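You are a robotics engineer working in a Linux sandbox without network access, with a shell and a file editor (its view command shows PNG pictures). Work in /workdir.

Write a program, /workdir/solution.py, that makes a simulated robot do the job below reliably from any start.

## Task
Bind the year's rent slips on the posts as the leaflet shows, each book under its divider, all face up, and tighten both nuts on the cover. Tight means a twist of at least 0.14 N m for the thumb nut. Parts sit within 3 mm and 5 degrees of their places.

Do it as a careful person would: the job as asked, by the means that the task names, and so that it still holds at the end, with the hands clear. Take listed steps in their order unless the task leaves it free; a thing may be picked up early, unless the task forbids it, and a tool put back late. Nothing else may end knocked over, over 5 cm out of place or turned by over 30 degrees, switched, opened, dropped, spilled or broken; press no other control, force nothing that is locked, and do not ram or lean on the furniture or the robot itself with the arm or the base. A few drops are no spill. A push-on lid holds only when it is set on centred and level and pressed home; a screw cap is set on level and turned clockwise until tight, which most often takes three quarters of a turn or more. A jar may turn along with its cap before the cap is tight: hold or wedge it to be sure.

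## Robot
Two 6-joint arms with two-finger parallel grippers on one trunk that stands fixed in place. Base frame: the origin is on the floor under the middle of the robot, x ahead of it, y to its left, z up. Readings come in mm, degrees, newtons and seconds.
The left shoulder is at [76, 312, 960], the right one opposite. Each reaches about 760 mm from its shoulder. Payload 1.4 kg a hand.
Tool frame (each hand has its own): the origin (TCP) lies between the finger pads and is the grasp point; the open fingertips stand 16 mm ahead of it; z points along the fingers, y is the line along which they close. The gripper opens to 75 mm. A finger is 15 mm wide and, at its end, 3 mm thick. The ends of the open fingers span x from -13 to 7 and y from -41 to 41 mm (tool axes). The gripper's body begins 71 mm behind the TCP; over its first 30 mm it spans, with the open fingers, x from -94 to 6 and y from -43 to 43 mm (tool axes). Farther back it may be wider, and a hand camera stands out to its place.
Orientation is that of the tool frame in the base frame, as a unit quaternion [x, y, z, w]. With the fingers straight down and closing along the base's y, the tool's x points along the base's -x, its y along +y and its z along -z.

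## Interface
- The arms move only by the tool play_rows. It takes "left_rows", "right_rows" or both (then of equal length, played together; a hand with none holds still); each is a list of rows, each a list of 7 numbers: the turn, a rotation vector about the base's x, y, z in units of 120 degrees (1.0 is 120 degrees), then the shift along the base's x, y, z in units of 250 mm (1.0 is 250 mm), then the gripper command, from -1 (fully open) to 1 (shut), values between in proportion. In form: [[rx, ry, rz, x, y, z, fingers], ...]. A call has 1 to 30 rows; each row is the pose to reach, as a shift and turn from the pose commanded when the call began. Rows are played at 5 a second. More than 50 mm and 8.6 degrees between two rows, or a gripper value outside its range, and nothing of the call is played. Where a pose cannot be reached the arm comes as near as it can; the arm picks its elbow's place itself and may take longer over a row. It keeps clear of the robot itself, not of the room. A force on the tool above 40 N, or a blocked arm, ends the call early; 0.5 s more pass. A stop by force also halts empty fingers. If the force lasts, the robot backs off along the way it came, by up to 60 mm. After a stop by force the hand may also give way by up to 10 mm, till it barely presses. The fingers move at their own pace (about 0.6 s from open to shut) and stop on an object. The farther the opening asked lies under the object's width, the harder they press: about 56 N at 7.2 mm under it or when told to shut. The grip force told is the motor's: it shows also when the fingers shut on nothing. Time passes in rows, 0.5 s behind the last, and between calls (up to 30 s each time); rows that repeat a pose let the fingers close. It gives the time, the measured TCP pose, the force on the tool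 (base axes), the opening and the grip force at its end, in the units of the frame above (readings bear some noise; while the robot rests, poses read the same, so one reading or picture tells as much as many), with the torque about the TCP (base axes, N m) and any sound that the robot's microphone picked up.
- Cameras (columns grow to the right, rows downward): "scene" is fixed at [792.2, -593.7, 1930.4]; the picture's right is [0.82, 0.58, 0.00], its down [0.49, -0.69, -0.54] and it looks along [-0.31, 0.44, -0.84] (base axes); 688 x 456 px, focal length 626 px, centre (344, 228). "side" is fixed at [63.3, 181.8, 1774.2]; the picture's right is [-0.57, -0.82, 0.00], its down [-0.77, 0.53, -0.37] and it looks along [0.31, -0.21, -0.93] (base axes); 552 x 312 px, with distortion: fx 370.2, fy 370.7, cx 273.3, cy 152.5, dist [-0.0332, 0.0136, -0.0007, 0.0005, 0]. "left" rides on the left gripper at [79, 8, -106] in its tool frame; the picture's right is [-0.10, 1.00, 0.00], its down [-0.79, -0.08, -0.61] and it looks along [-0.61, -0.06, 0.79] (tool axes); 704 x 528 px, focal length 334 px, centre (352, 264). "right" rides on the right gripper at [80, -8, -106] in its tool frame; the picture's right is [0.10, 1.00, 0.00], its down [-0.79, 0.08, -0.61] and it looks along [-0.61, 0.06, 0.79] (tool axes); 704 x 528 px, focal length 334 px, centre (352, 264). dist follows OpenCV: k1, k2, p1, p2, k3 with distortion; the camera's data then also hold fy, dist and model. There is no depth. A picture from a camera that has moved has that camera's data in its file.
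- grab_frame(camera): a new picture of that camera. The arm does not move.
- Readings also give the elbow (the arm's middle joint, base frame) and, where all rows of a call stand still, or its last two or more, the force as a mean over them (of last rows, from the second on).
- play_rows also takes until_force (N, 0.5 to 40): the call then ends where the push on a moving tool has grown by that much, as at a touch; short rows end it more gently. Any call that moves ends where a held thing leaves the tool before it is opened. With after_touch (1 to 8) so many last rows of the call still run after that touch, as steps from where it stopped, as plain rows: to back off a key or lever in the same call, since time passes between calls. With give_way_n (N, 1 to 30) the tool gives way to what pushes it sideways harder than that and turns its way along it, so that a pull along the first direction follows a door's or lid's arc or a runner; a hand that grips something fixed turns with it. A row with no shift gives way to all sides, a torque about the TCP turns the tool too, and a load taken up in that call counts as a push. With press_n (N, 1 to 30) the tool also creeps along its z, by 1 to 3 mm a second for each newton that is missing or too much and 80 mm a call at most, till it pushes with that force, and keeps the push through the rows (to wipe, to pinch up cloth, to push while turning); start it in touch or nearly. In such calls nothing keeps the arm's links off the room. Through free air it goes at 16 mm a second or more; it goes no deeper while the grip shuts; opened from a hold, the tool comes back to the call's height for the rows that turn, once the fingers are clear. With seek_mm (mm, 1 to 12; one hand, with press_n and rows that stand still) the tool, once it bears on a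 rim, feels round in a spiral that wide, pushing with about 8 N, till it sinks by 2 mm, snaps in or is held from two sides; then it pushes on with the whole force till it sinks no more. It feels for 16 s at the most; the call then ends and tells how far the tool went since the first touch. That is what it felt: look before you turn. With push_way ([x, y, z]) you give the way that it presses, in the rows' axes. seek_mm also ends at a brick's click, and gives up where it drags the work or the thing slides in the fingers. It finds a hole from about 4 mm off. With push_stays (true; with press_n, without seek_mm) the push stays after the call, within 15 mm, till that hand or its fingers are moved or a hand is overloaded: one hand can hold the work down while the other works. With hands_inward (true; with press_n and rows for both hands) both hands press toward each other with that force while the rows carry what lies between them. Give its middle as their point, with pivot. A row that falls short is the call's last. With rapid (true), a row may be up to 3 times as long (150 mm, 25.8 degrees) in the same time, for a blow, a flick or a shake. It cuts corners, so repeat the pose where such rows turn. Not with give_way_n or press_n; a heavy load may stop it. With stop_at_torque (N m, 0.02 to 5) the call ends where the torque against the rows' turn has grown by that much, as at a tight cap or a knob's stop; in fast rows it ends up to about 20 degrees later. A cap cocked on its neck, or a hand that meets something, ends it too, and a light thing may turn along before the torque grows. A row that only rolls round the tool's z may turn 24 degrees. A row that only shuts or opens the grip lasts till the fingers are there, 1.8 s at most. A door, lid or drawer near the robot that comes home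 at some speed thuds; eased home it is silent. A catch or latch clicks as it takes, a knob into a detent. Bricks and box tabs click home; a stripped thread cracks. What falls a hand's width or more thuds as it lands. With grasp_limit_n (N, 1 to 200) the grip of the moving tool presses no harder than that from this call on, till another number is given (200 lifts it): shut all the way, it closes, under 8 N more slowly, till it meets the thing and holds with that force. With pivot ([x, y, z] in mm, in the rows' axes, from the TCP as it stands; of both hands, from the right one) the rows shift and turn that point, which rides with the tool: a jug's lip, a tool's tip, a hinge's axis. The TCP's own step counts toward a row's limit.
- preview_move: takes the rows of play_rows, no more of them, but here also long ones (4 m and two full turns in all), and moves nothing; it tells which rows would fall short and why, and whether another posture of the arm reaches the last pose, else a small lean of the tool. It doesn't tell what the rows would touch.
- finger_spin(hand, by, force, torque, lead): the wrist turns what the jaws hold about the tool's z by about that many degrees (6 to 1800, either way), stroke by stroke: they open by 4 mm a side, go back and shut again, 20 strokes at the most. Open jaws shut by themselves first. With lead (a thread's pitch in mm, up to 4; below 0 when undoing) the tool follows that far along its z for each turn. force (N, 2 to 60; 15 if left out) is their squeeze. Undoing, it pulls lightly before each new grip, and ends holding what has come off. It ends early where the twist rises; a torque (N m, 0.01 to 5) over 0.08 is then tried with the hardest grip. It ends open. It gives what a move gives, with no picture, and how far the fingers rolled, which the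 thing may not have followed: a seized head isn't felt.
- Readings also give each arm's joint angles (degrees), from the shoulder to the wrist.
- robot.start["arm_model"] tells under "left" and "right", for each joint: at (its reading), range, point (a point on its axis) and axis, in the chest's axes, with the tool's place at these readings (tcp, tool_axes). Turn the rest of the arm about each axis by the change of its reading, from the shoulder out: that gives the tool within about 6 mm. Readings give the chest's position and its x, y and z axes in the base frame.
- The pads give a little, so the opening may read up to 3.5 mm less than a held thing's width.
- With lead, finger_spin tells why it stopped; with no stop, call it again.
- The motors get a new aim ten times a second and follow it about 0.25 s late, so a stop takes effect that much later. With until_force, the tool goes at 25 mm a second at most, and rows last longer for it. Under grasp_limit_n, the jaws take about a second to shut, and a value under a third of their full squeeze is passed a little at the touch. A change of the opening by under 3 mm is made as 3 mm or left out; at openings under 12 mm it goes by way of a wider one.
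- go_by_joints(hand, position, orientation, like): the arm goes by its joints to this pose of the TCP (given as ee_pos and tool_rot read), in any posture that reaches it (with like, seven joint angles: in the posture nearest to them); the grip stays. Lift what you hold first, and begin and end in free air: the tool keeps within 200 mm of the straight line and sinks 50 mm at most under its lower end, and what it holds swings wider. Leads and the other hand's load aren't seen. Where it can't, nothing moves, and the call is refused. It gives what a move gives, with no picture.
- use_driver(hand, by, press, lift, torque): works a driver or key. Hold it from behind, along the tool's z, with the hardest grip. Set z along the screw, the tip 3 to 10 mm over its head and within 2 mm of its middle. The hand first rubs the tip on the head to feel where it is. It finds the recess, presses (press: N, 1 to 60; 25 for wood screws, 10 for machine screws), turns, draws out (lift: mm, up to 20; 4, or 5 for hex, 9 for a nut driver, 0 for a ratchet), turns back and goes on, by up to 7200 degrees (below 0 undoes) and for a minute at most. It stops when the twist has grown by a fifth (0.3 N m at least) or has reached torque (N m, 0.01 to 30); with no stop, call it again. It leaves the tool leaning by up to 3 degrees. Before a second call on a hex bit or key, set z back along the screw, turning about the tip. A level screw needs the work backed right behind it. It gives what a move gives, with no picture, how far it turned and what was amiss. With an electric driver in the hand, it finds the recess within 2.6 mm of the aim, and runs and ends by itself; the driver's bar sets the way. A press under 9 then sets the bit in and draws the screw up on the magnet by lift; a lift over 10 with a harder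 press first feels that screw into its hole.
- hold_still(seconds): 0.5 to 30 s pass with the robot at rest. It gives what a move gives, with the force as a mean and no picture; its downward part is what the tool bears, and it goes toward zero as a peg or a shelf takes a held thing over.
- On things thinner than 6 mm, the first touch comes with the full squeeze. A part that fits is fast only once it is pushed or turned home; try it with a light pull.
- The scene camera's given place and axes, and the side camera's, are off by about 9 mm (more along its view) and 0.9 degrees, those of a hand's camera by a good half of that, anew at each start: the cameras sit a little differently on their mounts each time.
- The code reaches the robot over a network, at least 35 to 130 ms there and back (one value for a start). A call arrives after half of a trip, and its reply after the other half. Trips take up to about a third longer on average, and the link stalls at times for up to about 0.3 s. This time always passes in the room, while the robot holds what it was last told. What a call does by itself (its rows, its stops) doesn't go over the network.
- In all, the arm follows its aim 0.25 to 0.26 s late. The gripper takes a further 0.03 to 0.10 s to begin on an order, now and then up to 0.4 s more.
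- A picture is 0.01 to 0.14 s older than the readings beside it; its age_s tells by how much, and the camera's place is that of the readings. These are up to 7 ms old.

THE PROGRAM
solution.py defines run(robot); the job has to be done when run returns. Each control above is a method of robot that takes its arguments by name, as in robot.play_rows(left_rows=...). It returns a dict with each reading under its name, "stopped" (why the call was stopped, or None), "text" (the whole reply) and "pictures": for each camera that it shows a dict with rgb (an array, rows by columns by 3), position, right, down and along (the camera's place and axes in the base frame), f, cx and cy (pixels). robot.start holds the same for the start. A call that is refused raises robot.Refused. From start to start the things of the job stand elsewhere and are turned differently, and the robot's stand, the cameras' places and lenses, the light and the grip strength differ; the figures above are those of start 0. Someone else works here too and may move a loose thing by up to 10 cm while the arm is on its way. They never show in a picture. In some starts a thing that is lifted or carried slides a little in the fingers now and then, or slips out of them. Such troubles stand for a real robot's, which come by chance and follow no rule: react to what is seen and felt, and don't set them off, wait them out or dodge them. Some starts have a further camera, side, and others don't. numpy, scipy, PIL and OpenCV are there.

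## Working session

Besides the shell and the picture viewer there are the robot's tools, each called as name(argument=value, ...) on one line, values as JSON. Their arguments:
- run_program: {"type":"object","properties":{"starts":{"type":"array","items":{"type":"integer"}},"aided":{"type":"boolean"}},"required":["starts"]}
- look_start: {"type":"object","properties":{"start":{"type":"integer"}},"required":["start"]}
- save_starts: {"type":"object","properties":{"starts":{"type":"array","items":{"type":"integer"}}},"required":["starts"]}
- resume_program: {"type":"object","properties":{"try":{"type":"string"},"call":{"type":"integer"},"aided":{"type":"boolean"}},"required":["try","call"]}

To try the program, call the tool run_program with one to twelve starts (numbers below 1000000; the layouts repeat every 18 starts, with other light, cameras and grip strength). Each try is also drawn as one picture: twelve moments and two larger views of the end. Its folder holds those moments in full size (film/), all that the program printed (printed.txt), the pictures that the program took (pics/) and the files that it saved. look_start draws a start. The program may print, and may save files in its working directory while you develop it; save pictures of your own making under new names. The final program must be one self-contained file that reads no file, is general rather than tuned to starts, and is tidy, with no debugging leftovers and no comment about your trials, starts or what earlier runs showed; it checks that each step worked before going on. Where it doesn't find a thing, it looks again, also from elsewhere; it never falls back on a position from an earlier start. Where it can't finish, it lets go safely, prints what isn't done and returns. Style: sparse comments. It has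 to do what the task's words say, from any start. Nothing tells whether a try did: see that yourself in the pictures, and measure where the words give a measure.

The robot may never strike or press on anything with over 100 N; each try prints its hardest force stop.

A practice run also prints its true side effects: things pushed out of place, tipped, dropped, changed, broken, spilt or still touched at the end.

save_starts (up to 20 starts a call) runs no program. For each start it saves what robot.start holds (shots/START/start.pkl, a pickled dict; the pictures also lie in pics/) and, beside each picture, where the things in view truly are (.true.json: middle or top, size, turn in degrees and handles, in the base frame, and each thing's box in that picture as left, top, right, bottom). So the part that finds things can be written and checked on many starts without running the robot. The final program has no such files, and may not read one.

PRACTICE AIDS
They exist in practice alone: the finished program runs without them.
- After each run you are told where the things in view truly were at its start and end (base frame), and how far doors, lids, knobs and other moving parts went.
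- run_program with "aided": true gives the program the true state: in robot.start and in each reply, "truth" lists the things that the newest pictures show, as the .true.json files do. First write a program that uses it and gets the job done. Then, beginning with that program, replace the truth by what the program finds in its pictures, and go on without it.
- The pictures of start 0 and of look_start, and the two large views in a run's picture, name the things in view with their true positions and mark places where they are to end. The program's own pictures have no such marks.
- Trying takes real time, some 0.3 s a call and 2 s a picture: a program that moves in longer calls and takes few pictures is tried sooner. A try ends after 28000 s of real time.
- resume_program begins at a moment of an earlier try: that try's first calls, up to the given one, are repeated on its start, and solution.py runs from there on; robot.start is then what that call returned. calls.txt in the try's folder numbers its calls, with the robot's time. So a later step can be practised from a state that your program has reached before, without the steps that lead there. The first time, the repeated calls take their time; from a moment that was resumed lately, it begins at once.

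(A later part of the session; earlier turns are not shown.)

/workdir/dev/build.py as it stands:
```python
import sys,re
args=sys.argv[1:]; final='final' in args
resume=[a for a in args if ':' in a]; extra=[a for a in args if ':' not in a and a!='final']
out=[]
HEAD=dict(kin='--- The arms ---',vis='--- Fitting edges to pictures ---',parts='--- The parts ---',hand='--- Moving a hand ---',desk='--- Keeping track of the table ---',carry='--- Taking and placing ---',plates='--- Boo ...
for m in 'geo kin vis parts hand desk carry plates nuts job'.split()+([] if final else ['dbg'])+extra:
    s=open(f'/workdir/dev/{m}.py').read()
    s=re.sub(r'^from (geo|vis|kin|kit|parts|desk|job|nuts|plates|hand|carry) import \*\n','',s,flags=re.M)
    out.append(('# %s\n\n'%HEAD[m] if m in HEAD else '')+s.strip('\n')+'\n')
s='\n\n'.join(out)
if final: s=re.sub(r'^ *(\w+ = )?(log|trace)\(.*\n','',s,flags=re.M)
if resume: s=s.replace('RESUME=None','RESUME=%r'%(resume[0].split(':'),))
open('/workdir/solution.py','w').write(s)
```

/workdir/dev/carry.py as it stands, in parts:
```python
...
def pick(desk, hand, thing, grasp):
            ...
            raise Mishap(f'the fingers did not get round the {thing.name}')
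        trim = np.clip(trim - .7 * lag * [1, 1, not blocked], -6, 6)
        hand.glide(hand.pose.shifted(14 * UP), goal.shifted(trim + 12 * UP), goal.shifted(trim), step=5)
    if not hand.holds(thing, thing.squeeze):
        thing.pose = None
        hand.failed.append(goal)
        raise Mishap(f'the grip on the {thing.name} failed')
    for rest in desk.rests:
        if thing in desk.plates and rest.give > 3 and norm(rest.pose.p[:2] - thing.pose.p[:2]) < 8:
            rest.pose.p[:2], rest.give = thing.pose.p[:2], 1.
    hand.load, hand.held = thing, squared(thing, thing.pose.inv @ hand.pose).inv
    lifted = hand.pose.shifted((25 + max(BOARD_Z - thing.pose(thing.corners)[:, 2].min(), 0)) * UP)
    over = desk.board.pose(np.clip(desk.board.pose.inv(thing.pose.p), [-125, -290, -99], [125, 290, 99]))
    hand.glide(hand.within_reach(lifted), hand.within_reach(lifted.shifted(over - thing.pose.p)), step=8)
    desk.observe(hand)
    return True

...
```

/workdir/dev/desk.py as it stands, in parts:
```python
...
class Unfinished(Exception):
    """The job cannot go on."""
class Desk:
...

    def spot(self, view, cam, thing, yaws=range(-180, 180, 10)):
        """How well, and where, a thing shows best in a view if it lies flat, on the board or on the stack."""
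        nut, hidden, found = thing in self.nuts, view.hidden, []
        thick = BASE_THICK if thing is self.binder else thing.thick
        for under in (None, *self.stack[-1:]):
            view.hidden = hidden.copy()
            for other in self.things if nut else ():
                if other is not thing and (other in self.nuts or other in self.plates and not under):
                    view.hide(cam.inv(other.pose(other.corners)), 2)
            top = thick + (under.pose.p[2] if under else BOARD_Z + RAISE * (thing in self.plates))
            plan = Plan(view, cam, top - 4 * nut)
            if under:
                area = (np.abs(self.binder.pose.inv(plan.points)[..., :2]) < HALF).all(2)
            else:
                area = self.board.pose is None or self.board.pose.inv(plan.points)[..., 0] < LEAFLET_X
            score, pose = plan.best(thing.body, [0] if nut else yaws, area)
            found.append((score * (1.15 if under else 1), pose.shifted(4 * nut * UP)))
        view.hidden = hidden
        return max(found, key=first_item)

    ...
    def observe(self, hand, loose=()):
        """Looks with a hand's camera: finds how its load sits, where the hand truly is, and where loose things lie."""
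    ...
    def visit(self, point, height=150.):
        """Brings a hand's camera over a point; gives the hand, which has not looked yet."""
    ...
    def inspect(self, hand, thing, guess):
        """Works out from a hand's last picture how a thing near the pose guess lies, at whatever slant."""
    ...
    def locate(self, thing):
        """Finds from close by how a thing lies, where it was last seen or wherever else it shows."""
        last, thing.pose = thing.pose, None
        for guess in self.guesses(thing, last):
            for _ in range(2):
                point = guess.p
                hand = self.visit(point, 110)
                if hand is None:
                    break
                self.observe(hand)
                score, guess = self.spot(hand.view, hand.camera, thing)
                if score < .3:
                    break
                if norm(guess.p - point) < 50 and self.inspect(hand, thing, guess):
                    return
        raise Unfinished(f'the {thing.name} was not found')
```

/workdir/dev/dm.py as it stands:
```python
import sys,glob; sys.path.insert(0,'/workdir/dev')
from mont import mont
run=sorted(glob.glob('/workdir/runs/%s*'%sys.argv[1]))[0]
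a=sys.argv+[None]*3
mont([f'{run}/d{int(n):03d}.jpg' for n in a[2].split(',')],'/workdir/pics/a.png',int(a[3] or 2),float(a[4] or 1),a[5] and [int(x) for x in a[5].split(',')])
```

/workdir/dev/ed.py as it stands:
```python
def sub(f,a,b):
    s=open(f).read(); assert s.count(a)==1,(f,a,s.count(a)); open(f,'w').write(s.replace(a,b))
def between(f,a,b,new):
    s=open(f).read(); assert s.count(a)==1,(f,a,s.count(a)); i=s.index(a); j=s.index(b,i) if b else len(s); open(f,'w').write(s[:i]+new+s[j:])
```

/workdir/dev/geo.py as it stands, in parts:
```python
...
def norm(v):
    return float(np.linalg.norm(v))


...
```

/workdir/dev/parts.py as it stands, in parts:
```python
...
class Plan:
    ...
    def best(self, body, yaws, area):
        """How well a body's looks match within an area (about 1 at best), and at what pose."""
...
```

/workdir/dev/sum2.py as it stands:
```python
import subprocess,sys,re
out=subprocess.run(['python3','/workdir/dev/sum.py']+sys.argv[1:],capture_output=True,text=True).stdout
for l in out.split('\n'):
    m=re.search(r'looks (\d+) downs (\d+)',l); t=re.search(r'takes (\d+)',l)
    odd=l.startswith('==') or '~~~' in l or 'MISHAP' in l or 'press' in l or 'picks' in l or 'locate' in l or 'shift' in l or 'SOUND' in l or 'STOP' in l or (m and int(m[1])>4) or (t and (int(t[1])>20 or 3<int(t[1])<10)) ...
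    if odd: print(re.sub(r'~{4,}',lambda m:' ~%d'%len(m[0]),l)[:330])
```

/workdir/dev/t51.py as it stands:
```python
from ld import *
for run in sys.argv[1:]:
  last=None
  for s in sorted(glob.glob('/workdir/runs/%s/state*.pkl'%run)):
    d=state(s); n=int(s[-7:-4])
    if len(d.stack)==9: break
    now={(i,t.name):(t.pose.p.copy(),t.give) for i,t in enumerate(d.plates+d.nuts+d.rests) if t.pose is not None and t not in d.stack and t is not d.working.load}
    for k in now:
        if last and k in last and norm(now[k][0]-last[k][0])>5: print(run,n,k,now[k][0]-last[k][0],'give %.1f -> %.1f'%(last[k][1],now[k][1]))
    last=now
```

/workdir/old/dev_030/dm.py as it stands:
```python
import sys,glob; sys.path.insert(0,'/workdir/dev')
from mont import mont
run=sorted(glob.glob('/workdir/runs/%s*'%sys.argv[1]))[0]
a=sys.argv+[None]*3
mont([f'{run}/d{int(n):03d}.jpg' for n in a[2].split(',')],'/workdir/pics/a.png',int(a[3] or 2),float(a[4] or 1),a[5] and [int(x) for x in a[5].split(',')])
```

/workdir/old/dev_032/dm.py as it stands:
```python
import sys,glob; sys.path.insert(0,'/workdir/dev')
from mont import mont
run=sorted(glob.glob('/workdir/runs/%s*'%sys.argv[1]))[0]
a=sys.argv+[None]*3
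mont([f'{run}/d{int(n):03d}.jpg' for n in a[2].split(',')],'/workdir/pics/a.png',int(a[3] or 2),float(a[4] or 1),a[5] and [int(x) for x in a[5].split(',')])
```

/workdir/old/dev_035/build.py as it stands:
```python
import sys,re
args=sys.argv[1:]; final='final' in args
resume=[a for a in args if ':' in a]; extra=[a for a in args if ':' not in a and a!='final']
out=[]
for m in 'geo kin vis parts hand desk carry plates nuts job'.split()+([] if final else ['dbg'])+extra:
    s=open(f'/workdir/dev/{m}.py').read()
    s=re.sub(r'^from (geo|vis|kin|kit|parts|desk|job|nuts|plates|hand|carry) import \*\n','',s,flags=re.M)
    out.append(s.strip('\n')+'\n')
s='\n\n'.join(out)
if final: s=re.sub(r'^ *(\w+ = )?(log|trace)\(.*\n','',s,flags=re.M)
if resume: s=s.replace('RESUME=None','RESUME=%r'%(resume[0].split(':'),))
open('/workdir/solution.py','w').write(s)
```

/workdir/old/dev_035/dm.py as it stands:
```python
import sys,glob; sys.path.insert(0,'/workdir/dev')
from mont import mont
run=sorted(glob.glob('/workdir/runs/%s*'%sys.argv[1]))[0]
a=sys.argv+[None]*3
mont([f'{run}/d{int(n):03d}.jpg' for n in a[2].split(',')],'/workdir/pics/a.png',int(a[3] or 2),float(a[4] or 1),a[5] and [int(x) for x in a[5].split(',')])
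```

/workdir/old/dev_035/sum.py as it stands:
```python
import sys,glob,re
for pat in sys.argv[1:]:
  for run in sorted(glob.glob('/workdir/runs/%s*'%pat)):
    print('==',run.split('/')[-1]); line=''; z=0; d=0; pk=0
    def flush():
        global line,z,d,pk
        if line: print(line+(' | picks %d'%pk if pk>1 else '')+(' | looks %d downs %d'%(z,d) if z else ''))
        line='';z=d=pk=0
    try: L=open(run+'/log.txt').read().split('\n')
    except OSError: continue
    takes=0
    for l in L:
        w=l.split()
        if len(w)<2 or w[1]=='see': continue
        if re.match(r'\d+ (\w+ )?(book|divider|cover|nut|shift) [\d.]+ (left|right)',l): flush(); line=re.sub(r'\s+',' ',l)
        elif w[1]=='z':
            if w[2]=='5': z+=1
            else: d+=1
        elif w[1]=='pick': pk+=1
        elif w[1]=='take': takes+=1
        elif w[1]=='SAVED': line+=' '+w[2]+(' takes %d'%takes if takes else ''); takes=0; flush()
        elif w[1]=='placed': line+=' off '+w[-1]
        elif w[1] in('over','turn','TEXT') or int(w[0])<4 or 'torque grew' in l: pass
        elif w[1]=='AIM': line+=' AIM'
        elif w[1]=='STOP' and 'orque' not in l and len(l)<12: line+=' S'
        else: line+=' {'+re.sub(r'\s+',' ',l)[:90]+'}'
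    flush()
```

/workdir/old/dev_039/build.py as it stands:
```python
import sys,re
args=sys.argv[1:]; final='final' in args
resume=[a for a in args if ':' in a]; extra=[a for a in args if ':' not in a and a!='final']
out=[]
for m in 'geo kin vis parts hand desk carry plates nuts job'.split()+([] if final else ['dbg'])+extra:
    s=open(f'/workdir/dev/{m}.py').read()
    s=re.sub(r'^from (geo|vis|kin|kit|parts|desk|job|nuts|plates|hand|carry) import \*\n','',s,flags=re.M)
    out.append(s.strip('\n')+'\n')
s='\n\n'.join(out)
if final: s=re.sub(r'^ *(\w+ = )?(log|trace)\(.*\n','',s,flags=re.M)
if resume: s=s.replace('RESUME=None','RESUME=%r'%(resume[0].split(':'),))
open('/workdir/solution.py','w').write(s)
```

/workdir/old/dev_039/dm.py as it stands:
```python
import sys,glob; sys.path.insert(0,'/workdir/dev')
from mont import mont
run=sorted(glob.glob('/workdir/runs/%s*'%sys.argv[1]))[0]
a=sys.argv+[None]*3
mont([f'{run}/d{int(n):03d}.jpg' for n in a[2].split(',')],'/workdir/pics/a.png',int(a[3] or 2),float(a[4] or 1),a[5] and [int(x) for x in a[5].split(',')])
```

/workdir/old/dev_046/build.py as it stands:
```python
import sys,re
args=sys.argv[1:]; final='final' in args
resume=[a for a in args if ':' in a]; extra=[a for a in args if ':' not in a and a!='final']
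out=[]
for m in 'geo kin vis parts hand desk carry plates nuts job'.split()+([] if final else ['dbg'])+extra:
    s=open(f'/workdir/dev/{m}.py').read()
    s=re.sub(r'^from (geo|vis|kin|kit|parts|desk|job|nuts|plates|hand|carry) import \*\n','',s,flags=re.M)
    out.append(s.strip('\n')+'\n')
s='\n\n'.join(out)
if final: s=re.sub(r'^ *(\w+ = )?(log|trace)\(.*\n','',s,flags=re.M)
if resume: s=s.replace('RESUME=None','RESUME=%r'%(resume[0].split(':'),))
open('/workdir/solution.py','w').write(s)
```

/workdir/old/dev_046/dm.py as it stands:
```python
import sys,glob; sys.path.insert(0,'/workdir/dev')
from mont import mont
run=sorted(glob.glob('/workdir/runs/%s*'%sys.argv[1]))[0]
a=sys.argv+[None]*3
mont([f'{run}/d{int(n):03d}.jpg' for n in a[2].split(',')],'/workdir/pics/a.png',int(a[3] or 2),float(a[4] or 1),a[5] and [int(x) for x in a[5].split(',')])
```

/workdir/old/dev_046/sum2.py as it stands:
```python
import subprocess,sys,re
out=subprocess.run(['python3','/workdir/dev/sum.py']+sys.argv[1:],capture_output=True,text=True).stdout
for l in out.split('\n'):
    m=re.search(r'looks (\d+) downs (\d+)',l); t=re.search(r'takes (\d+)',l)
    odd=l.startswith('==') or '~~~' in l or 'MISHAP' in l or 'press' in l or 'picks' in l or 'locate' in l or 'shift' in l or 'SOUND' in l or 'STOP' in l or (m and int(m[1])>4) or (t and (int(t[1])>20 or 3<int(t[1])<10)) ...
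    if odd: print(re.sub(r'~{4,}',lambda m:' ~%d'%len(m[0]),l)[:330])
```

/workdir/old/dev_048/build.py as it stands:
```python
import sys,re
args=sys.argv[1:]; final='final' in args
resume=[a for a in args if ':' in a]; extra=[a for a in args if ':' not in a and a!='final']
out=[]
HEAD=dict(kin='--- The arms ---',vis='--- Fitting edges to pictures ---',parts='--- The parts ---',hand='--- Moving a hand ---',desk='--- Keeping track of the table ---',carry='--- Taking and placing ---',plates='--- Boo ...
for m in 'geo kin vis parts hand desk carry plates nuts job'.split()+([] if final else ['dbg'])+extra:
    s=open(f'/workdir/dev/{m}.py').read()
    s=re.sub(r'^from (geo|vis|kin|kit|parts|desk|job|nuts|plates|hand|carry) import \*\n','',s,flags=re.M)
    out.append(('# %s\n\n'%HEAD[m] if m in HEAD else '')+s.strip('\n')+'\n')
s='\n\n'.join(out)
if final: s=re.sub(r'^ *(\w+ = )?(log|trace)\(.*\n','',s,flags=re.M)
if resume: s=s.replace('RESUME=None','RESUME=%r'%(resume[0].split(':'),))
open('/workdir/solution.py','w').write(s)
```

```bash
cd /workdir; awk '$1>=35 && $1<=44' runs/048_start113/log.txt | cut -c1-200; echo; awk '$1>=274 && $1<=304' runs/048_start113/log.txt | cut -c1-200; echo; awk '$1>=466 && $1<=486' runs/048_start113/log.txt | grep " z "; python3 dev/dm.py 048_start113 38,279,283,302 2 1; ls runs/048_start113 | grep -E "^d(27|28|29|30)" | tr '\n' ' '
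```

```text
35   see n=954 sh=0.90 err=[-0.7  0.7 -1.7  0.4  0.1 -0.1] 
35 placed yellow book (187 0.98) [-0.   0.3  0.8][ 0.1 -0.7  0.1] [ 0.9  1. ]
35 SAVED t=52
35 yellow divider 14.43 right [-0.  -1.6  7.3][-124.7  124.7    5.4] None
38   see n=646 sh=0.78 err=[-0.6  0.6  0.7  0.1 -0.2 -0. ] 
38 over yellow divider (28 0.24) [ 0.  0.  0.]
38 MISHAP the yellow divider does not show where it was
40   see n=722 sh=0.77 err=[-0.7  0.5  0.6  0.1 -0.2  0. ] 
40 locate yellow divider 1.05 [ 309. -290.  756.]
42   see n=548 sh=0.85 err=[-0.4  0.5 -0.1  0.2 -0.1  0. ] 
42 inspect yellow divider 130.90001 [-116.6 -235.6    4.6][ 0.1  0.3 -1.1] 0.36
42 yellow divider 15.73 right [ 0.  -5.2  7.4][-116.4 -116.4  -20.5] None
44   see n=397 sh=0.98 err=[-0.   1.   0.4  0.1 -0.3  0.3] 
44 over yellow divider (119 1.00) [-0.2  0.3  0.3]

278   see n=394 sh=0.81 err=[ 0.7  1.2  0.9  0.1 -0.4  0.2] 
280   see n=351 sh=0.78 err=[ 0.3  0.7 -0.8 -0.2 -0.3 -0. ] 
281   see n=349 sh=0.78 err=[ 0.5  0.7 -0.9 -0.2 -0.4 -0. ] 
281 locate nut 0.92 [ 363. -215.  757.]
283   see n=373 sh=0.77 err=[ 0.5  1.7  0.8  0.2 -0.3  0.2] 
285   see n=355 sh=0.78 err=[ 0.7  0.5 -0.5 -0.2 -0.3 -0.1] 
287 locate nut 0.86 [ 363. -215.  757.]
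289   see n=365 sh=0.75 err=[ 1.1  0.3  0.6  0.2 -0.3 -0. ] 
291   see n=356 sh=0.78 err=[ 0.5  0.4 -0.6 -0.2 -0.3 -0.1] 
293 locate nut 0.71 [ 543.  220.  757.]
295   see n=89 sh=0.58 err=[ 2.3 -2.2  0.1 -1.2  1.8 -0.2] 
298   see n=531 sh=0.94 err=[-1.9 -0.1  0.1 -0.3  0.3  0.1] 
298 locate nut 0.31 [ 426. -341.  757.]
300   see n=674 sh=0.90 err=[-0.   1.9  0.9  0.1 -0.4  0.2] 
300 locate nut 0.76 [ 360. -215.  757.]
302   see n=462 sh=0.86 err=[ 0.7 -1.1  0.8  0.1 -0.3 -0.1] 
302 inspect nut 43.20 [ -61.1 -158.7    0.1][  6.1  56.6  14.2] 56.73
302 shift 23.18 right [ 364.1 -214.4  763. ][   0.9 -150.     0.2] [ 370.8  101.   745. ] 10.00
304   see n=415 sh=0.74 err=[ 1.6 -0.4 -0.5  0.2 -0.6 -0.3] 
304 over nut (41 0.95) [ 0.  -0.1 -0.2]

470 z 5 [-0.4 -1.1  3.5] [-0.4  0.   0. ]
472 z 5 [-1.1 -1.1  3.5] [-0.3  0.   0.2]
474 z 5 [ 1.4  1.1  3.9] [ 0.2  0.1  0.1]
476 z 5 [-0.9 -2.7  1.7] [-0.4 -0.1 -0. ]
478 z 5 [ 1.2  0.8  3.8] [ 0.1 -0.1 -0.3]
480 z 5 [-0.3  1.3  4.3] [ 0.4 -0.2 -0. ]
482 z 5 [-0.5  0.6  4.2] [ 0.4  0.1 -0. ]
484 z -6 [ 0.1  1.1 -4.5] [-0.4  0.1 -0.1]
d271.jpg d273.jpg d278.jpg d280.jpg d281.jpg d283.jpg d285.jpg d289.jpg d291.jpg d295.jpg d298.jpg d300.jpg d302.jpg d304.jpg d306.jpg d308.jpg [ WARN:0@0.009] global loadsave.cpp:275 findDecoder imread_('/workdir/runs/048_start113/d279.jpg'): can't open/read file: check file path/integrity
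Traceback (most recent call last):
  File "/workdir/dev/dm.py", line 5, in <module>
    mont([f'{run}/d{int(n):03d}.jpg' for n in a[2].split(',')],'/workdir/pics/a.png',int(a[3] or 2),float(a[4] or 1),a[5] and [int(x) for x in a[5].split(',')])
    ~~~~^^^^^^^^^^^^^^^^^^^^^^^^^^^^^^^^^^^^^^^^^^^^^^^^^^^^^^^^^^^^^^^^^^^^^^^^^^^^^^^^^^^^^^^^^^^^^^^^^^^^^^^^^^^^^^^^^^^^^^^^^^^^^^^^^^^^^^^^^^^^^^^^^^^^^^^^
  File "/workdir/dev/mont.py", line 7, in mont
    a=cv2.resize(a,None,fx=scale,fy=scale,interpolation=cv2.INTER_CUBIC if scale>1 else cv2.INTER_AREA)
cv2.error: OpenCV(4.12.0) /io/opencv/modules/imgproc/src/resize.cpp:4208: error: (-215:Assertion failed) !ssize.empty() in function 'resize'
```

```bash
cd /workdir; python3 dev/dm.py 048_start113 38,280,283,302 2 1; cd dev; python3 t51.py 048_start113
```

```text
(no output)
```

View /workdir/pics/a.png

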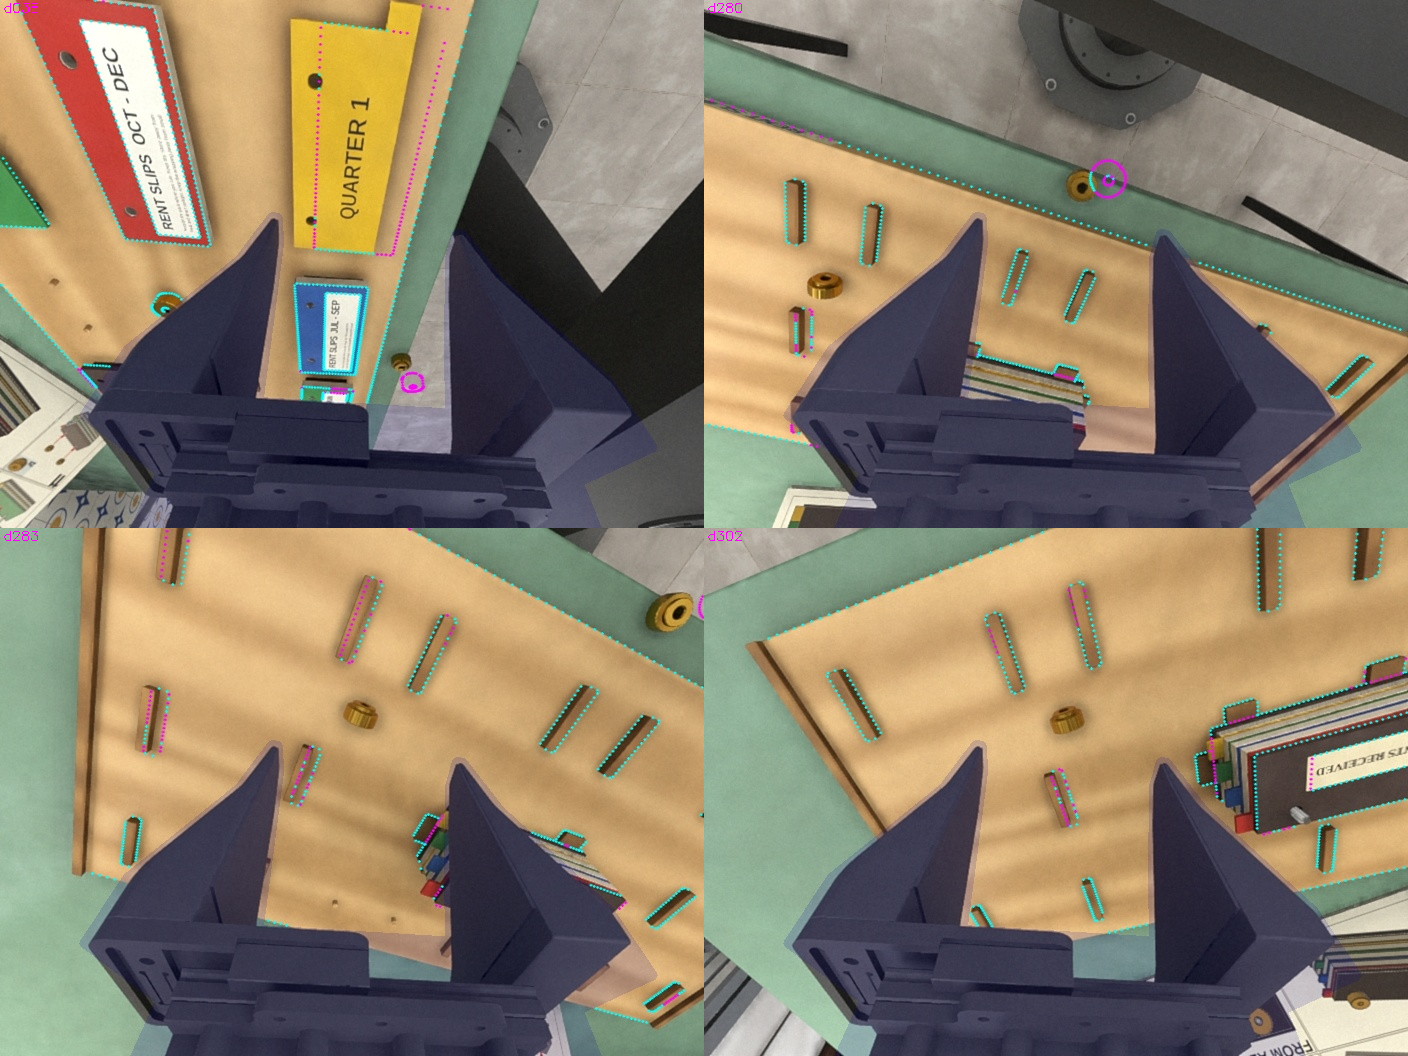

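```bash
cd /workdir/dev; cat > x.py <<'E'
from ed import *
sub('desk.py','''    def spot(self, view, cam, thing, yaws=range(-180, 180, 10)):
''','''    def spot(self, view, cam, thing, yaws=range(-180, 180, 10), near=None):
''')
sub('desk.py','''            score, pose = plan.best(thing.body''','''            if near is not None:
                area = area & (np.linalg.norm((plan.points - near)[..., :2], axis=2) < 50)
            score, pose = plan.best(thing.body''')
between('desk.py','''            for _ in range(2):
                point = guess.p''','''        raise Unfinished(f'the {thing.name} was not found')''','''            if hand := self.visit(guess.p, 110):
                self.observe(hand)
                score, guess = self.spot(hand.view, hand.camera, thing, near=guess.p)
                if score > .3 and self.inspect(hand, thing, guess):
                    return
''')
sub('carry.py','''thing.pose.p[:2]) < 8:''','''thing.pose.p[:2]) < 15:''')
E
python3 x.py; cd ..; python3 dev/build.py; cd dev; time python3 t54.py 1; rm -f log.txt; cd ..;  mkdir -p old/dev_049; cp dev/{geo,kin,vis,parts,hand,desk,carry,plates,nuts,job,dbg,build}.py old/dev_049/
```

```text
(62, 1, 3) bad [ 0] moved [ 0] share [ 0.81  0.88  0.94] 1.589142084121704
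real	1m38.846s
user	2m57.676s
sys	0m5.973s
```

run_program(starts=[116,114,115,120,121,122])

```text
start 116: the program ran to its end; ended at 945 s after 594 calls; force stops 0; side effects: none; picture: runs/049_start116/film.png
truly, at the start (base frame, mm): yellow slip book middle [587.0, 175.0, 757.0], turned -88.0 degrees; yellow divider middle [371.0, -300.0, 754.0], turned -91.0 degrees; green slip book middle [371.0, 19.0, 757.0], turned -92.0 degrees; green divider middle [587.0, -300.0, 754.0], turned -88.0 degrees; blue slip book middle [371.0, -139.0, 757.0], turned -89.0 degrees; blue divider middle [479.0, 170.0, 754.0], turned -92.0 degrees; red slip book middle [479.0, -295.0, 757.0], turned -91.0 degrees; red divider middle [371.0, 170.0, 754.0], turned -89.0 degrees; binder cover middle [591.0, 10.0, 755.0], turned -90.0 degrees; thumb nut middle [309.0, 20.0, 739.0], turned -29.0 degrees; thumb nut middle [435.0, -193.0, 751.0], turned -53.0 degrees; post binder middle [487.0, -60.0, 777.0], turned -90.0 degrees; binder work board middle [479.0, -60.0, 741.0], turned -90.0 degrees
truly, at the end (base frame, mm): yellow slip book middle [486.0, -60.0, 755.0], turned -90.0 degrees; yellow divider middle [487.0, -65.0, 760.0], turned -90.0 degrees; green slip book middle [487.0, -61.0, 766.0], turned -90.0 degrees; green divider middle [487.0, -66.0, 771.0], turned -90.0 degrees; blue slip book middle [487.0, -61.0, 777.0], turned -90.0 degrees; blue divider middle [486.0, -66.0, 782.0], turned -90.0 degrees; red slip book middle [487.0, -60.0, 788.0], turned -91.0 degrees; red divider middle [487.0, -65.0, 793.0], turned -91.0 degrees; binder cover middle [487.0, -60.0, 797.0], turned -90.0 degrees; thumb nut middle [503.0, -101.0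, 806.0], turned -41.0 degrees; thumb nut middle [503.0, -21.0, 806.0], turned -88.0 degrees

start 114: the program ran to its end; ended at 764 s after 454 calls; force stops 0; side effects: none; picture: runs/049_start114/film.png
truly, at the start (base frame, mm): yellow slip book middle [537.0, 175.0, 757.0], turned -88.0 degrees; yellow divider middle [321.0, -300.0, 754.0], turned -91.0 degrees; green slip book middle [321.0, 19.0, 757.0], turned -92.0 degrees; green divider middle [537.0, -300.0, 754.0], turned -88.0 degrees; blue slip book middle [321.0, -139.0, 757.0], turned -89.0 degrees; blue divider middle [429.0, 170.0, 754.0], turned -92.0 degrees; red slip book middle [429.0, -295.0, 757.0], turned -91.0 degrees; red divider middle [321.0, 170.0, 754.0], turned -89.0 degrees; binder cover middle [541.0, 10.0, 755.0], turned -90.0 degrees; thumb nut middle [377.0, -112.0, 751.0], turned -21.0 degrees; thumb nut middle [560.0, -121.0, 751.0], turned -173.0 degrees; post binder middle [437.0, -60.0, 777.0], turned -90.0 degrees; binder work board middle [429.0, -60.0, 741.0], turned -90.0 degrees
truly, at the end (base frame, mm): yellow slip book middle [437.0, -59.0, 755.0], turned -91.0 degrees; yellow divider middle [438.0, -66.0, 760.0], turned -90.0 degrees; green slip book middle [437.0, -59.0, 766.0], turned -91.0 degrees; green divider middle [438.0, -66.0, 771.0], turned -90.0 degrees; blue slip book middle [437.0, -60.0, 777.0], turned -90.0 degrees; blue divider middle [437.0, -65.0, 782.0], turned -91.0 degrees; red slip book middle [437.0, -60.0, 788.0], turned -90.0 degrees; red divider middle [437.0, -65.0, 793.0], turned -91.0 degrees; binder cover middle [437.0, -60.0, 797.0], turned -91.0 degrees; thumb nut middle [453.0, -100.0, 806.0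], turned -18.0 degrees; thumb nut middle [453.0, -20.0, 806.0], turned -173.0 degrees

start 115: the program ran to its end; ended at 834 s after 517 calls; force stops 0; side effects: none; picture: runs/049_start115/film.png
truly, at the start (base frame, mm): yellow slip book middle [537.0, 125.0, 757.0], turned -88.0 degrees; yellow divider middle [321.0, -350.0, 754.0], turned -91.0 degrees; green slip book middle [321.0, -31.0, 757.0], turned -92.0 degrees; green divider middle [537.0, -350.0, 754.0], turned -88.0 degrees; blue slip book middle [321.0, -189.0, 757.0], turned -89.0 degrees; blue divider middle [429.0, 120.0, 754.0], turned -92.0 degrees; red slip book middle [429.0, -345.0, 757.0], turned -91.0 degrees; red divider middle [321.0, 120.0, 754.0], turned -89.0 degrees; binder cover middle [541.0, -40.0, 755.0], turned -90.0 degrees; thumb nut middle [382.0, -225.0, 751.0], turned -38.0 degrees; thumb nut middle [444.0, -223.0, 751.0], turned 17.0 degrees; post binder middle [437.0, -110.0, 777.0], turned -90.0 degrees; binder work board middle [429.0, -110.0, 741.0], turned -90.0 degrees
truly, at the end (base frame, mm): yellow slip book middle [437.0, -110.0, 755.0], turned -91.0 degrees; yellow divider middle [436.0, -115.0, 760.0], turned -90.0 degrees; green slip book middle [437.0, -111.0, 766.0], turned -90.0 degrees; green divider middle [436.0, -116.0, 771.0], turned -90.0 degrees; blue slip book middle [437.0, -110.0, 777.0], turned -91.0 degrees; blue divider middle [437.0, -115.0, 782.0], turned -90.0 degrees; red slip book middle [437.0, -110.0, 788.0], turned -90.0 degrees; red divider middle [437.0, -115.0, 793.0], turned -91.0 degrees; binder cover middle [437.0, -110.0, 797.0], turned -91.0 degrees; thumb nut middle [453.0, -150.0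, 806.0], turned -80.0 degrees; thumb nut middle [453.0, -70.0, 806.0], turned -25.0 degrees; post binder middle [437.0, -110.0, 777.0], turned -90.0 degrees; binder work board middle [429.0, -110.0, 741.0], turned -90.0 degrees

start 120: the program ran to its end; ended at 761 s after 469 calls; force stops 0; side effects: none; picture: runs/049_start120/film.png
truly, at the start (base frame, mm): yellow slip book middle [537.0, 75.0, 757.0], turned -88.0 degrees; yellow divider middle [321.0, -400.0, 754.0], turned -91.0 degrees; green slip book middle [321.0, -81.0, 757.0], turned -92.0 degrees; green divider middle [537.0, -400.0, 754.0], turned -88.0 degrees; blue slip book middle [321.0, -239.0, 757.0], turned -89.0 degrees; blue divider middle [429.0, 70.0, 754.0], turned -92.0 degrees; red slip book middle [429.0, -395.0, 757.0], turned -91.0 degrees; red divider middle [321.0, 70.0, 754.0], turned -89.0 degrees; binder cover middle [541.0, -90.0, 755.0], turned -90.0 degrees; thumb nut middle [573.0, -194.0, 751.0], turned 173.0 degrees; thumb nut middle [381.0, -181.0, 751.0], turned -153.0 degrees; post binder middle [437.0, -160.0, 777.0], turned -90.0 degrees; binder work board middle [429.0, -160.0, 741.0], turned -90.0 degrees
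truly, at the end (base frame, mm): yellow slip book middle [436.0, -161.0, 755.0], turned -90.0 degrees; yellow divider middle [436.0, -165.0, 760.0], turned -91.0 degrees; green slip book middle [437.0, -161.0, 766.0], turned -90.0 degrees; green divider middle [436.0, -166.0, 771.0], turned -90.0 degrees; blue slip book middle [437.0, -160.0, 777.0], turned -91.0 degrees; blue divider middle [437.0, -165.0, 782.0], turned -91.0 degrees; red slip book middle [437.0, -160.0, 788.0], turned -91.0 degrees; red divider middle [437.0, -165.0, 793.0], turned -91.0 degrees; binder cover middle [437.0, -160.0, 797.0], turned -91.0 degrees; thumb nut middle [453.0, -120.0, 806.0], turned 143.0 degrees; thumb nut middle [453.0, -200.0, 806.0], turned -168.0 degrees; post binder middle [437.0, -160.0, 777.0], turned -90.0 degrees; binder work board middle [429.0, -160.0, 741.0], turned -90.0 degrees

start 121: the program ran to its end; ended at 786 s after 484 calls; force stops 0; side effects: none; picture: runs/049_start121/film.png
truly, at the start (base frame, mm): yellow slip book middle [537.0, 275.0, 757.0], turned -88.0 degrees; yellow divider middle [321.0, -200.0, 754.0], turned -91.0 degrees; green slip book middle [321.0, 119.0, 757.0], turned -92.0 degrees; green divider middle [537.0, -200.0, 754.0], turned -88.0 degrees; blue slip book middle [321.0, -39.0, 757.0], turned -89.0 degrees; blue divider middle [429.0, 270.0, 754.0], turned -92.0 degrees; red slip book middle [429.0, -195.0, 757.0], turned -91.0 degrees; red divider middle [321.0, 270.0, 754.0], turned -89.0 degrees; binder cover middle [541.0, 110.0, 755.0], turned -90.0 degrees; thumb nut middle [494.0, -53.0, 751.0], turned -94.0 degrees; thumb nut middle [562.0, -44.0, 751.0], turned 178.0 degrees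; post binder middle [437.0, 40.0, 777.0], turned -90.0 degrees; binder work board middle [429.0, 40.0, 741.0], turned -90.0 degrees
truly, at the end (base frame, mm): yellow slip book middle [437.0, 40.0, 755.0], turned -90.0 degrees; yellow divider middle [437.0, 35.0, 760.0], turned -91.0 degrees; green slip book middle [437.0, 41.0, 766.0], turned -91.0 degrees; green divider middle [436.0, 35.0, 771.0], turned -90.0 degrees; blue slip book middle [437.0, 41.0, 777.0], turned -91.0 degrees; blue divider middle [437.0, 36.0, 782.0], turned -90.0 degrees; red slip book middle [437.0, 40.0, 788.0], turned -91.0 degrees; red divider middle [437.0, 35.0, 793.0], turned -91.0 degrees; binder cover middle [437.0, 41.0, 797.0], turned -91.0 degrees; thumb nut middle [453.0, 80.0, 806.0], turned -143.0 degrees; thumb nut middle [453.0, 0.0, 806.0], turned 163.0 degrees

start 122: the program ran to its end; ended at 958 s after 580 calls; force stops 0; side effects: none; picture: runs/049_start122/film.png
truly, at the start (base frame, mm): yellow slip book middle [587.0, 275.0, 757.0], turned -88.0 degrees; yellow divider middle [371.0, -200.0, 754.0], turned -91.0 degrees; green slip book middle [371.0, 119.0, 757.0], turned -92.0 degrees; green divider middle [587.0, -200.0, 754.0], turned -88.0 degrees; blue slip book middle [371.0, -39.0, 757.0], turned -89.0 degrees; blue divider middle [479.0, 270.0, 754.0], turned -92.0 degrees; red slip book middle [479.0, -195.0, 757.0], turned -91.0 degrees; red divider middle [371.0, 270.0, 754.0], turned -89.0 degrees; binder cover middle [591.0, 110.0, 755.0], turned -90.0 degrees; thumb nut middle [628.0, 8.0, 751.0], turned -46.0 degrees; thumb nut middle [547.0, -63.0, 751.0], turned -107.0 degrees; post binder middle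 [487.0, 40.0, 777.0], turned -90.0 degrees; binder work board middle [479.0, 40.0, 741.0], turned -90.0 degrees
truly, at the end (base frame, mm): yellow slip book middle [487.0, 39.0, 755.0], turned -90.0 degrees; yellow divider middle [487.0, 35.0, 760.0], turned -90.0 degrees; green slip book middle [487.0, 39.0, 766.0], turned -90.0 degrees; green divider middle [487.0, 35.0, 771.0], turned -91.0 degrees; blue slip book middle [487.0, 40.0, 777.0], turned -91.0 degrees; blue divider middle [487.0, 34.0, 782.0], turned -91.0 degrees; red slip book middle [488.0, 40.0, 788.0], turned -90.0 degrees; red divider middle [487.0, 35.0, 793.0], turned -91.0 degrees; binder cover middle [487.0, 40.0, 797.0], turned -91.0 degrees; thumb nut middle [503.0, 0.0, 806.0], turned -56.0 degrees; thumb nut middle [503.0, 80.0, 806.0], turned -155.0 degrees
```

```bash
cd /workdir; for r in 116 114 115 120 121 122; do python3 dev/sum2.py 049_start$r | cut -c1-260; grep -c FAIL runs/049_start$r/log.txt; grep TEXT runs/049_start$r/log.txt | grep -v "torque grew" | cut -c1-200 | head -5; cat runs/049_start$r/printed.txt; done
```

```text
== 049_start116
106 green divider 19.15 right [ 0. -2.5 6.9][-122. -122. -10.7] None ~5 high [ 0.7  1. ] t=200 | looks 2 downs 5
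186 blue divider 22.13 right [ 0. -2.5 6.9][-122. -122. -10.7] None ~4 high [ 0.2  0.1] t=306 | looks 1 downs 4
215 red book 20.02 right [ 0. -2.5 3.4][-122. -122. -10.7] None~~~ high [ 0.2  0.4] t=344 | looks 3 downs 4
311 shift 33.13 right [ 303. 8.9 750.5][ 1.9 170. -0.2] [ 373.5 -151.1 745. ] 22.48 {329 inspect nut 70.0 [-114.6 -79.7 5. ][ 0.1 -1.2 -0.8] 1.25}
426 nut 23.14 right [ 1.9 -4.8 6.7][-135.2 91.7 30. ] AIM {446 wrench right -25 96.80 -29.20} t=890 takes 21 | looks 2 downs 1
 {553 wrench right -15 124.73 -79.27} t=914 takes 4
0
== 049_start114
0
== 049_start115
45 yellow divider 10.39 right [-0. 1.6 7.3][124.7 124.7 -5.4] None ~6 high [ 0.1  0.5] t=116 | picks 2 | looks 2 downs 5
107 green divider 10.06 right [-0. 1.6 7.3][124.7 124.7 -5.4] None ~24 high [ 0.6  0.6] t=230 | looks 4 downs 5
293 nut 8.66 right [-0.5 4.3 6.6][111.2 126.1 -14.6] {312 wrench right -15 126.01 -89.99} t=589 takes 13 | picks 2 | looks 1 downs 1
 {482 wrench right -15 126.05 -89.95} t=812 takes 5
0
382 TEXT right hand out of reach, approached as far as the arm can: row 1 (row 1: the arm can't take that pose from this posture; short by 0.0 mm and 3.0 degrees)
481 TEXT right hand out of reach, approached as far as the arm can: row 1 (row 1: the arm can't take that pose from this posture; short by 0.0 mm and 3.0 degrees)
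== 049_start120
27 yellow book 14.47 right [-0. 1.6 9.8][124.7 124.7 -5.4] None ~9 high [ 0.7  0.9] t=104 | looks 3 downs 4
 {449 wrench right -15 129.81 -80.19} t=756 takes 4
0
== 049_start121
64 green book 13.38 left [-0. 3. 4.3][122. 122. -10.7] None AIM~~~ high [ 0.8  1. ] t=129 | looks 2 downs 3
94 green divider 33.87 right [ -0. -19.6 8.2][-116.4 116.4 20.5] None ~4 high [ 0.6  0.2] t=173 | looks 2 downs 4
197 red divider 16.16 left [-0. 3. 7.8][122. 122. -10.7] None ~5 high [ 0.3 -0.1] t=321 | looks 4 downs 3
0
== 049_start122
61 green book 15.61 left [ 0. 1.1 2.9][ 124.7 -124.7 5.4] None ~7 high [ 1.4  1. ] t=146 | looks 3 downs 4
115 green divider 18.71 left [ 0. 1.1 6.4][ 124.7 -124.7 5.4] None ~5 high [ 0.6  0.9] t=222 | looks 2 downs 4
147 blue book 20.43 left [-0. 5.6 4.7][116.4 116.4 -20.5] None ~6 high [ 0.4  0.5] t=281 | looks 6 downs 4
189 blue divider 16.16 left [ 0. 1.1 6.4][ 124.7 -124.7 5.4] None ~4 high [ 2.   0.4] t=320 | looks 2 downs 3
235 red book 18.68 left [ 0. 1.1 2.9][ 124.7 -124.7 5.4] None ~9 high [ 0.4  0.2] t=405 | looks 3 downs 4
320 nut 52.14 left [-6.8 -0.5 6. ][ -5.6 139.9 2. ] AIM {342 wrench left -20 32.23 -99.77} t=692 takes 19 | picks 2 | looks 2 downs 1
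1
```

View /workdir/runs/049_start116/film.png

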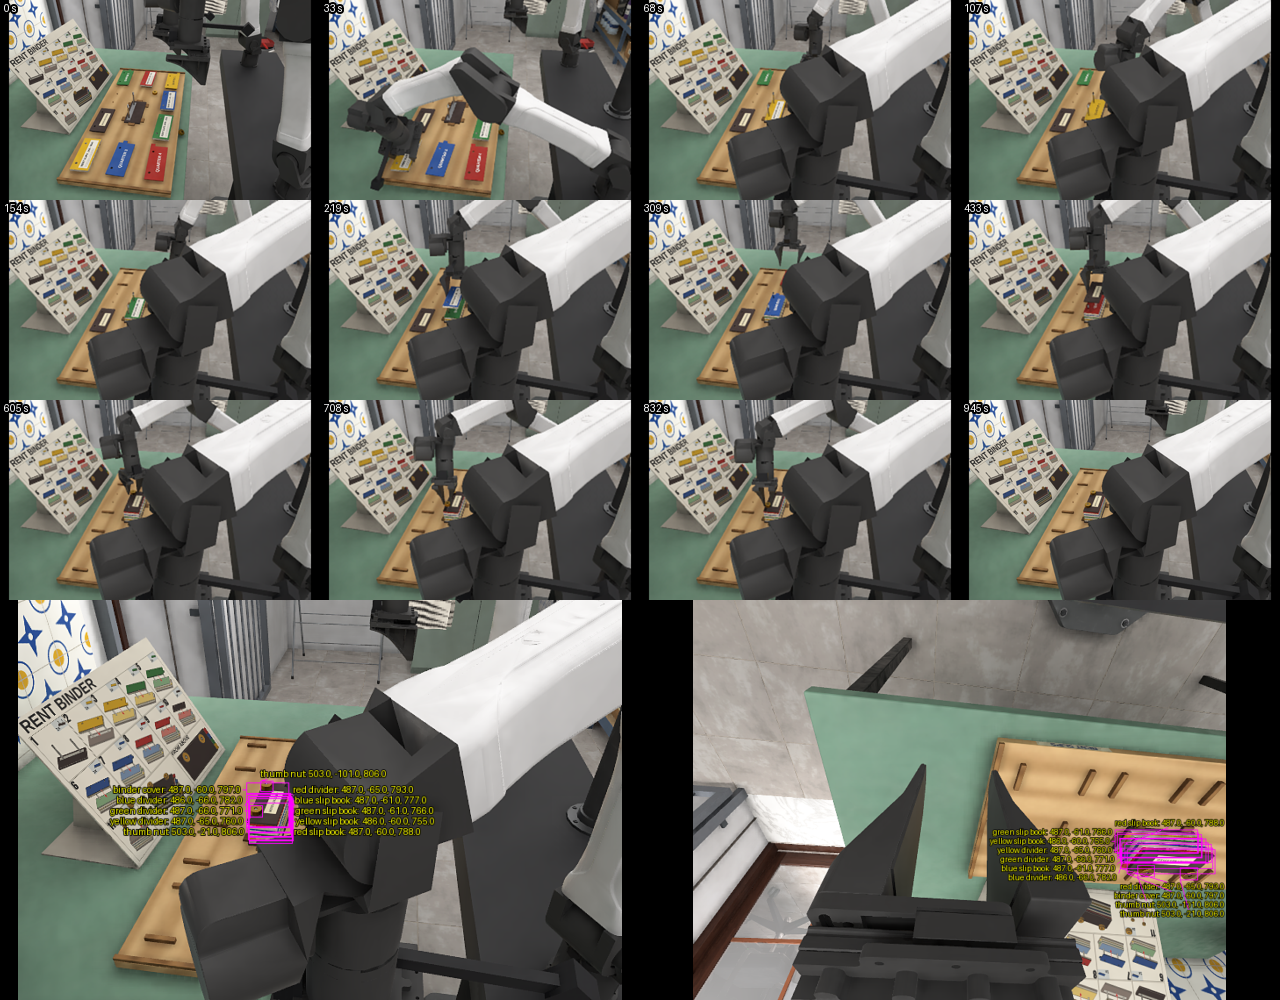

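```bash
cd /workdir && python3 dev/build.py final && python3 -m py_compile solution.py && wc solution.py && awk 'length>120' solution.py | head && grep -n "SEEN\|log(\|trace(\|pr(\|truth\|open(\|pickle\|imwrite" solution.py | head -20; grep -n "^import\|^from" solution.py; grep -n "#" solution.py | head -60
```

```text
 1842 11187 85101 solution.py
2:import contextlib
3:import functools
4:import itertools
5:import operator
7:import cv2
8:import numpy as np
9:from scipy.spatial.transform import Rotation as Rot
94:# --- The arms ---
190:# --- Fitting edges to pictures ---
195:# within how many pixels an edge is sought, round by round
198:# hue, saturation and value ranges once the picture is balanced on the board's wood
212:# shades that are told by being darker than their surroundings: by what share, within how many pixels
481:# --- The parts ---
655:# --- Moving a hand ---
877:# --- Keeping track of the table ---
882:# how far a camera may be off along and about x, y, z
1008:        # a corner of a yellow plate could pass for a nut
1185:# --- Taking and placing ---
1377:# --- Books, dividers and cover ---
1528:# --- Nuts ---
1773:# --- The job ---
1831:        # the second nut presses the stack together, so both are gone over twice
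```

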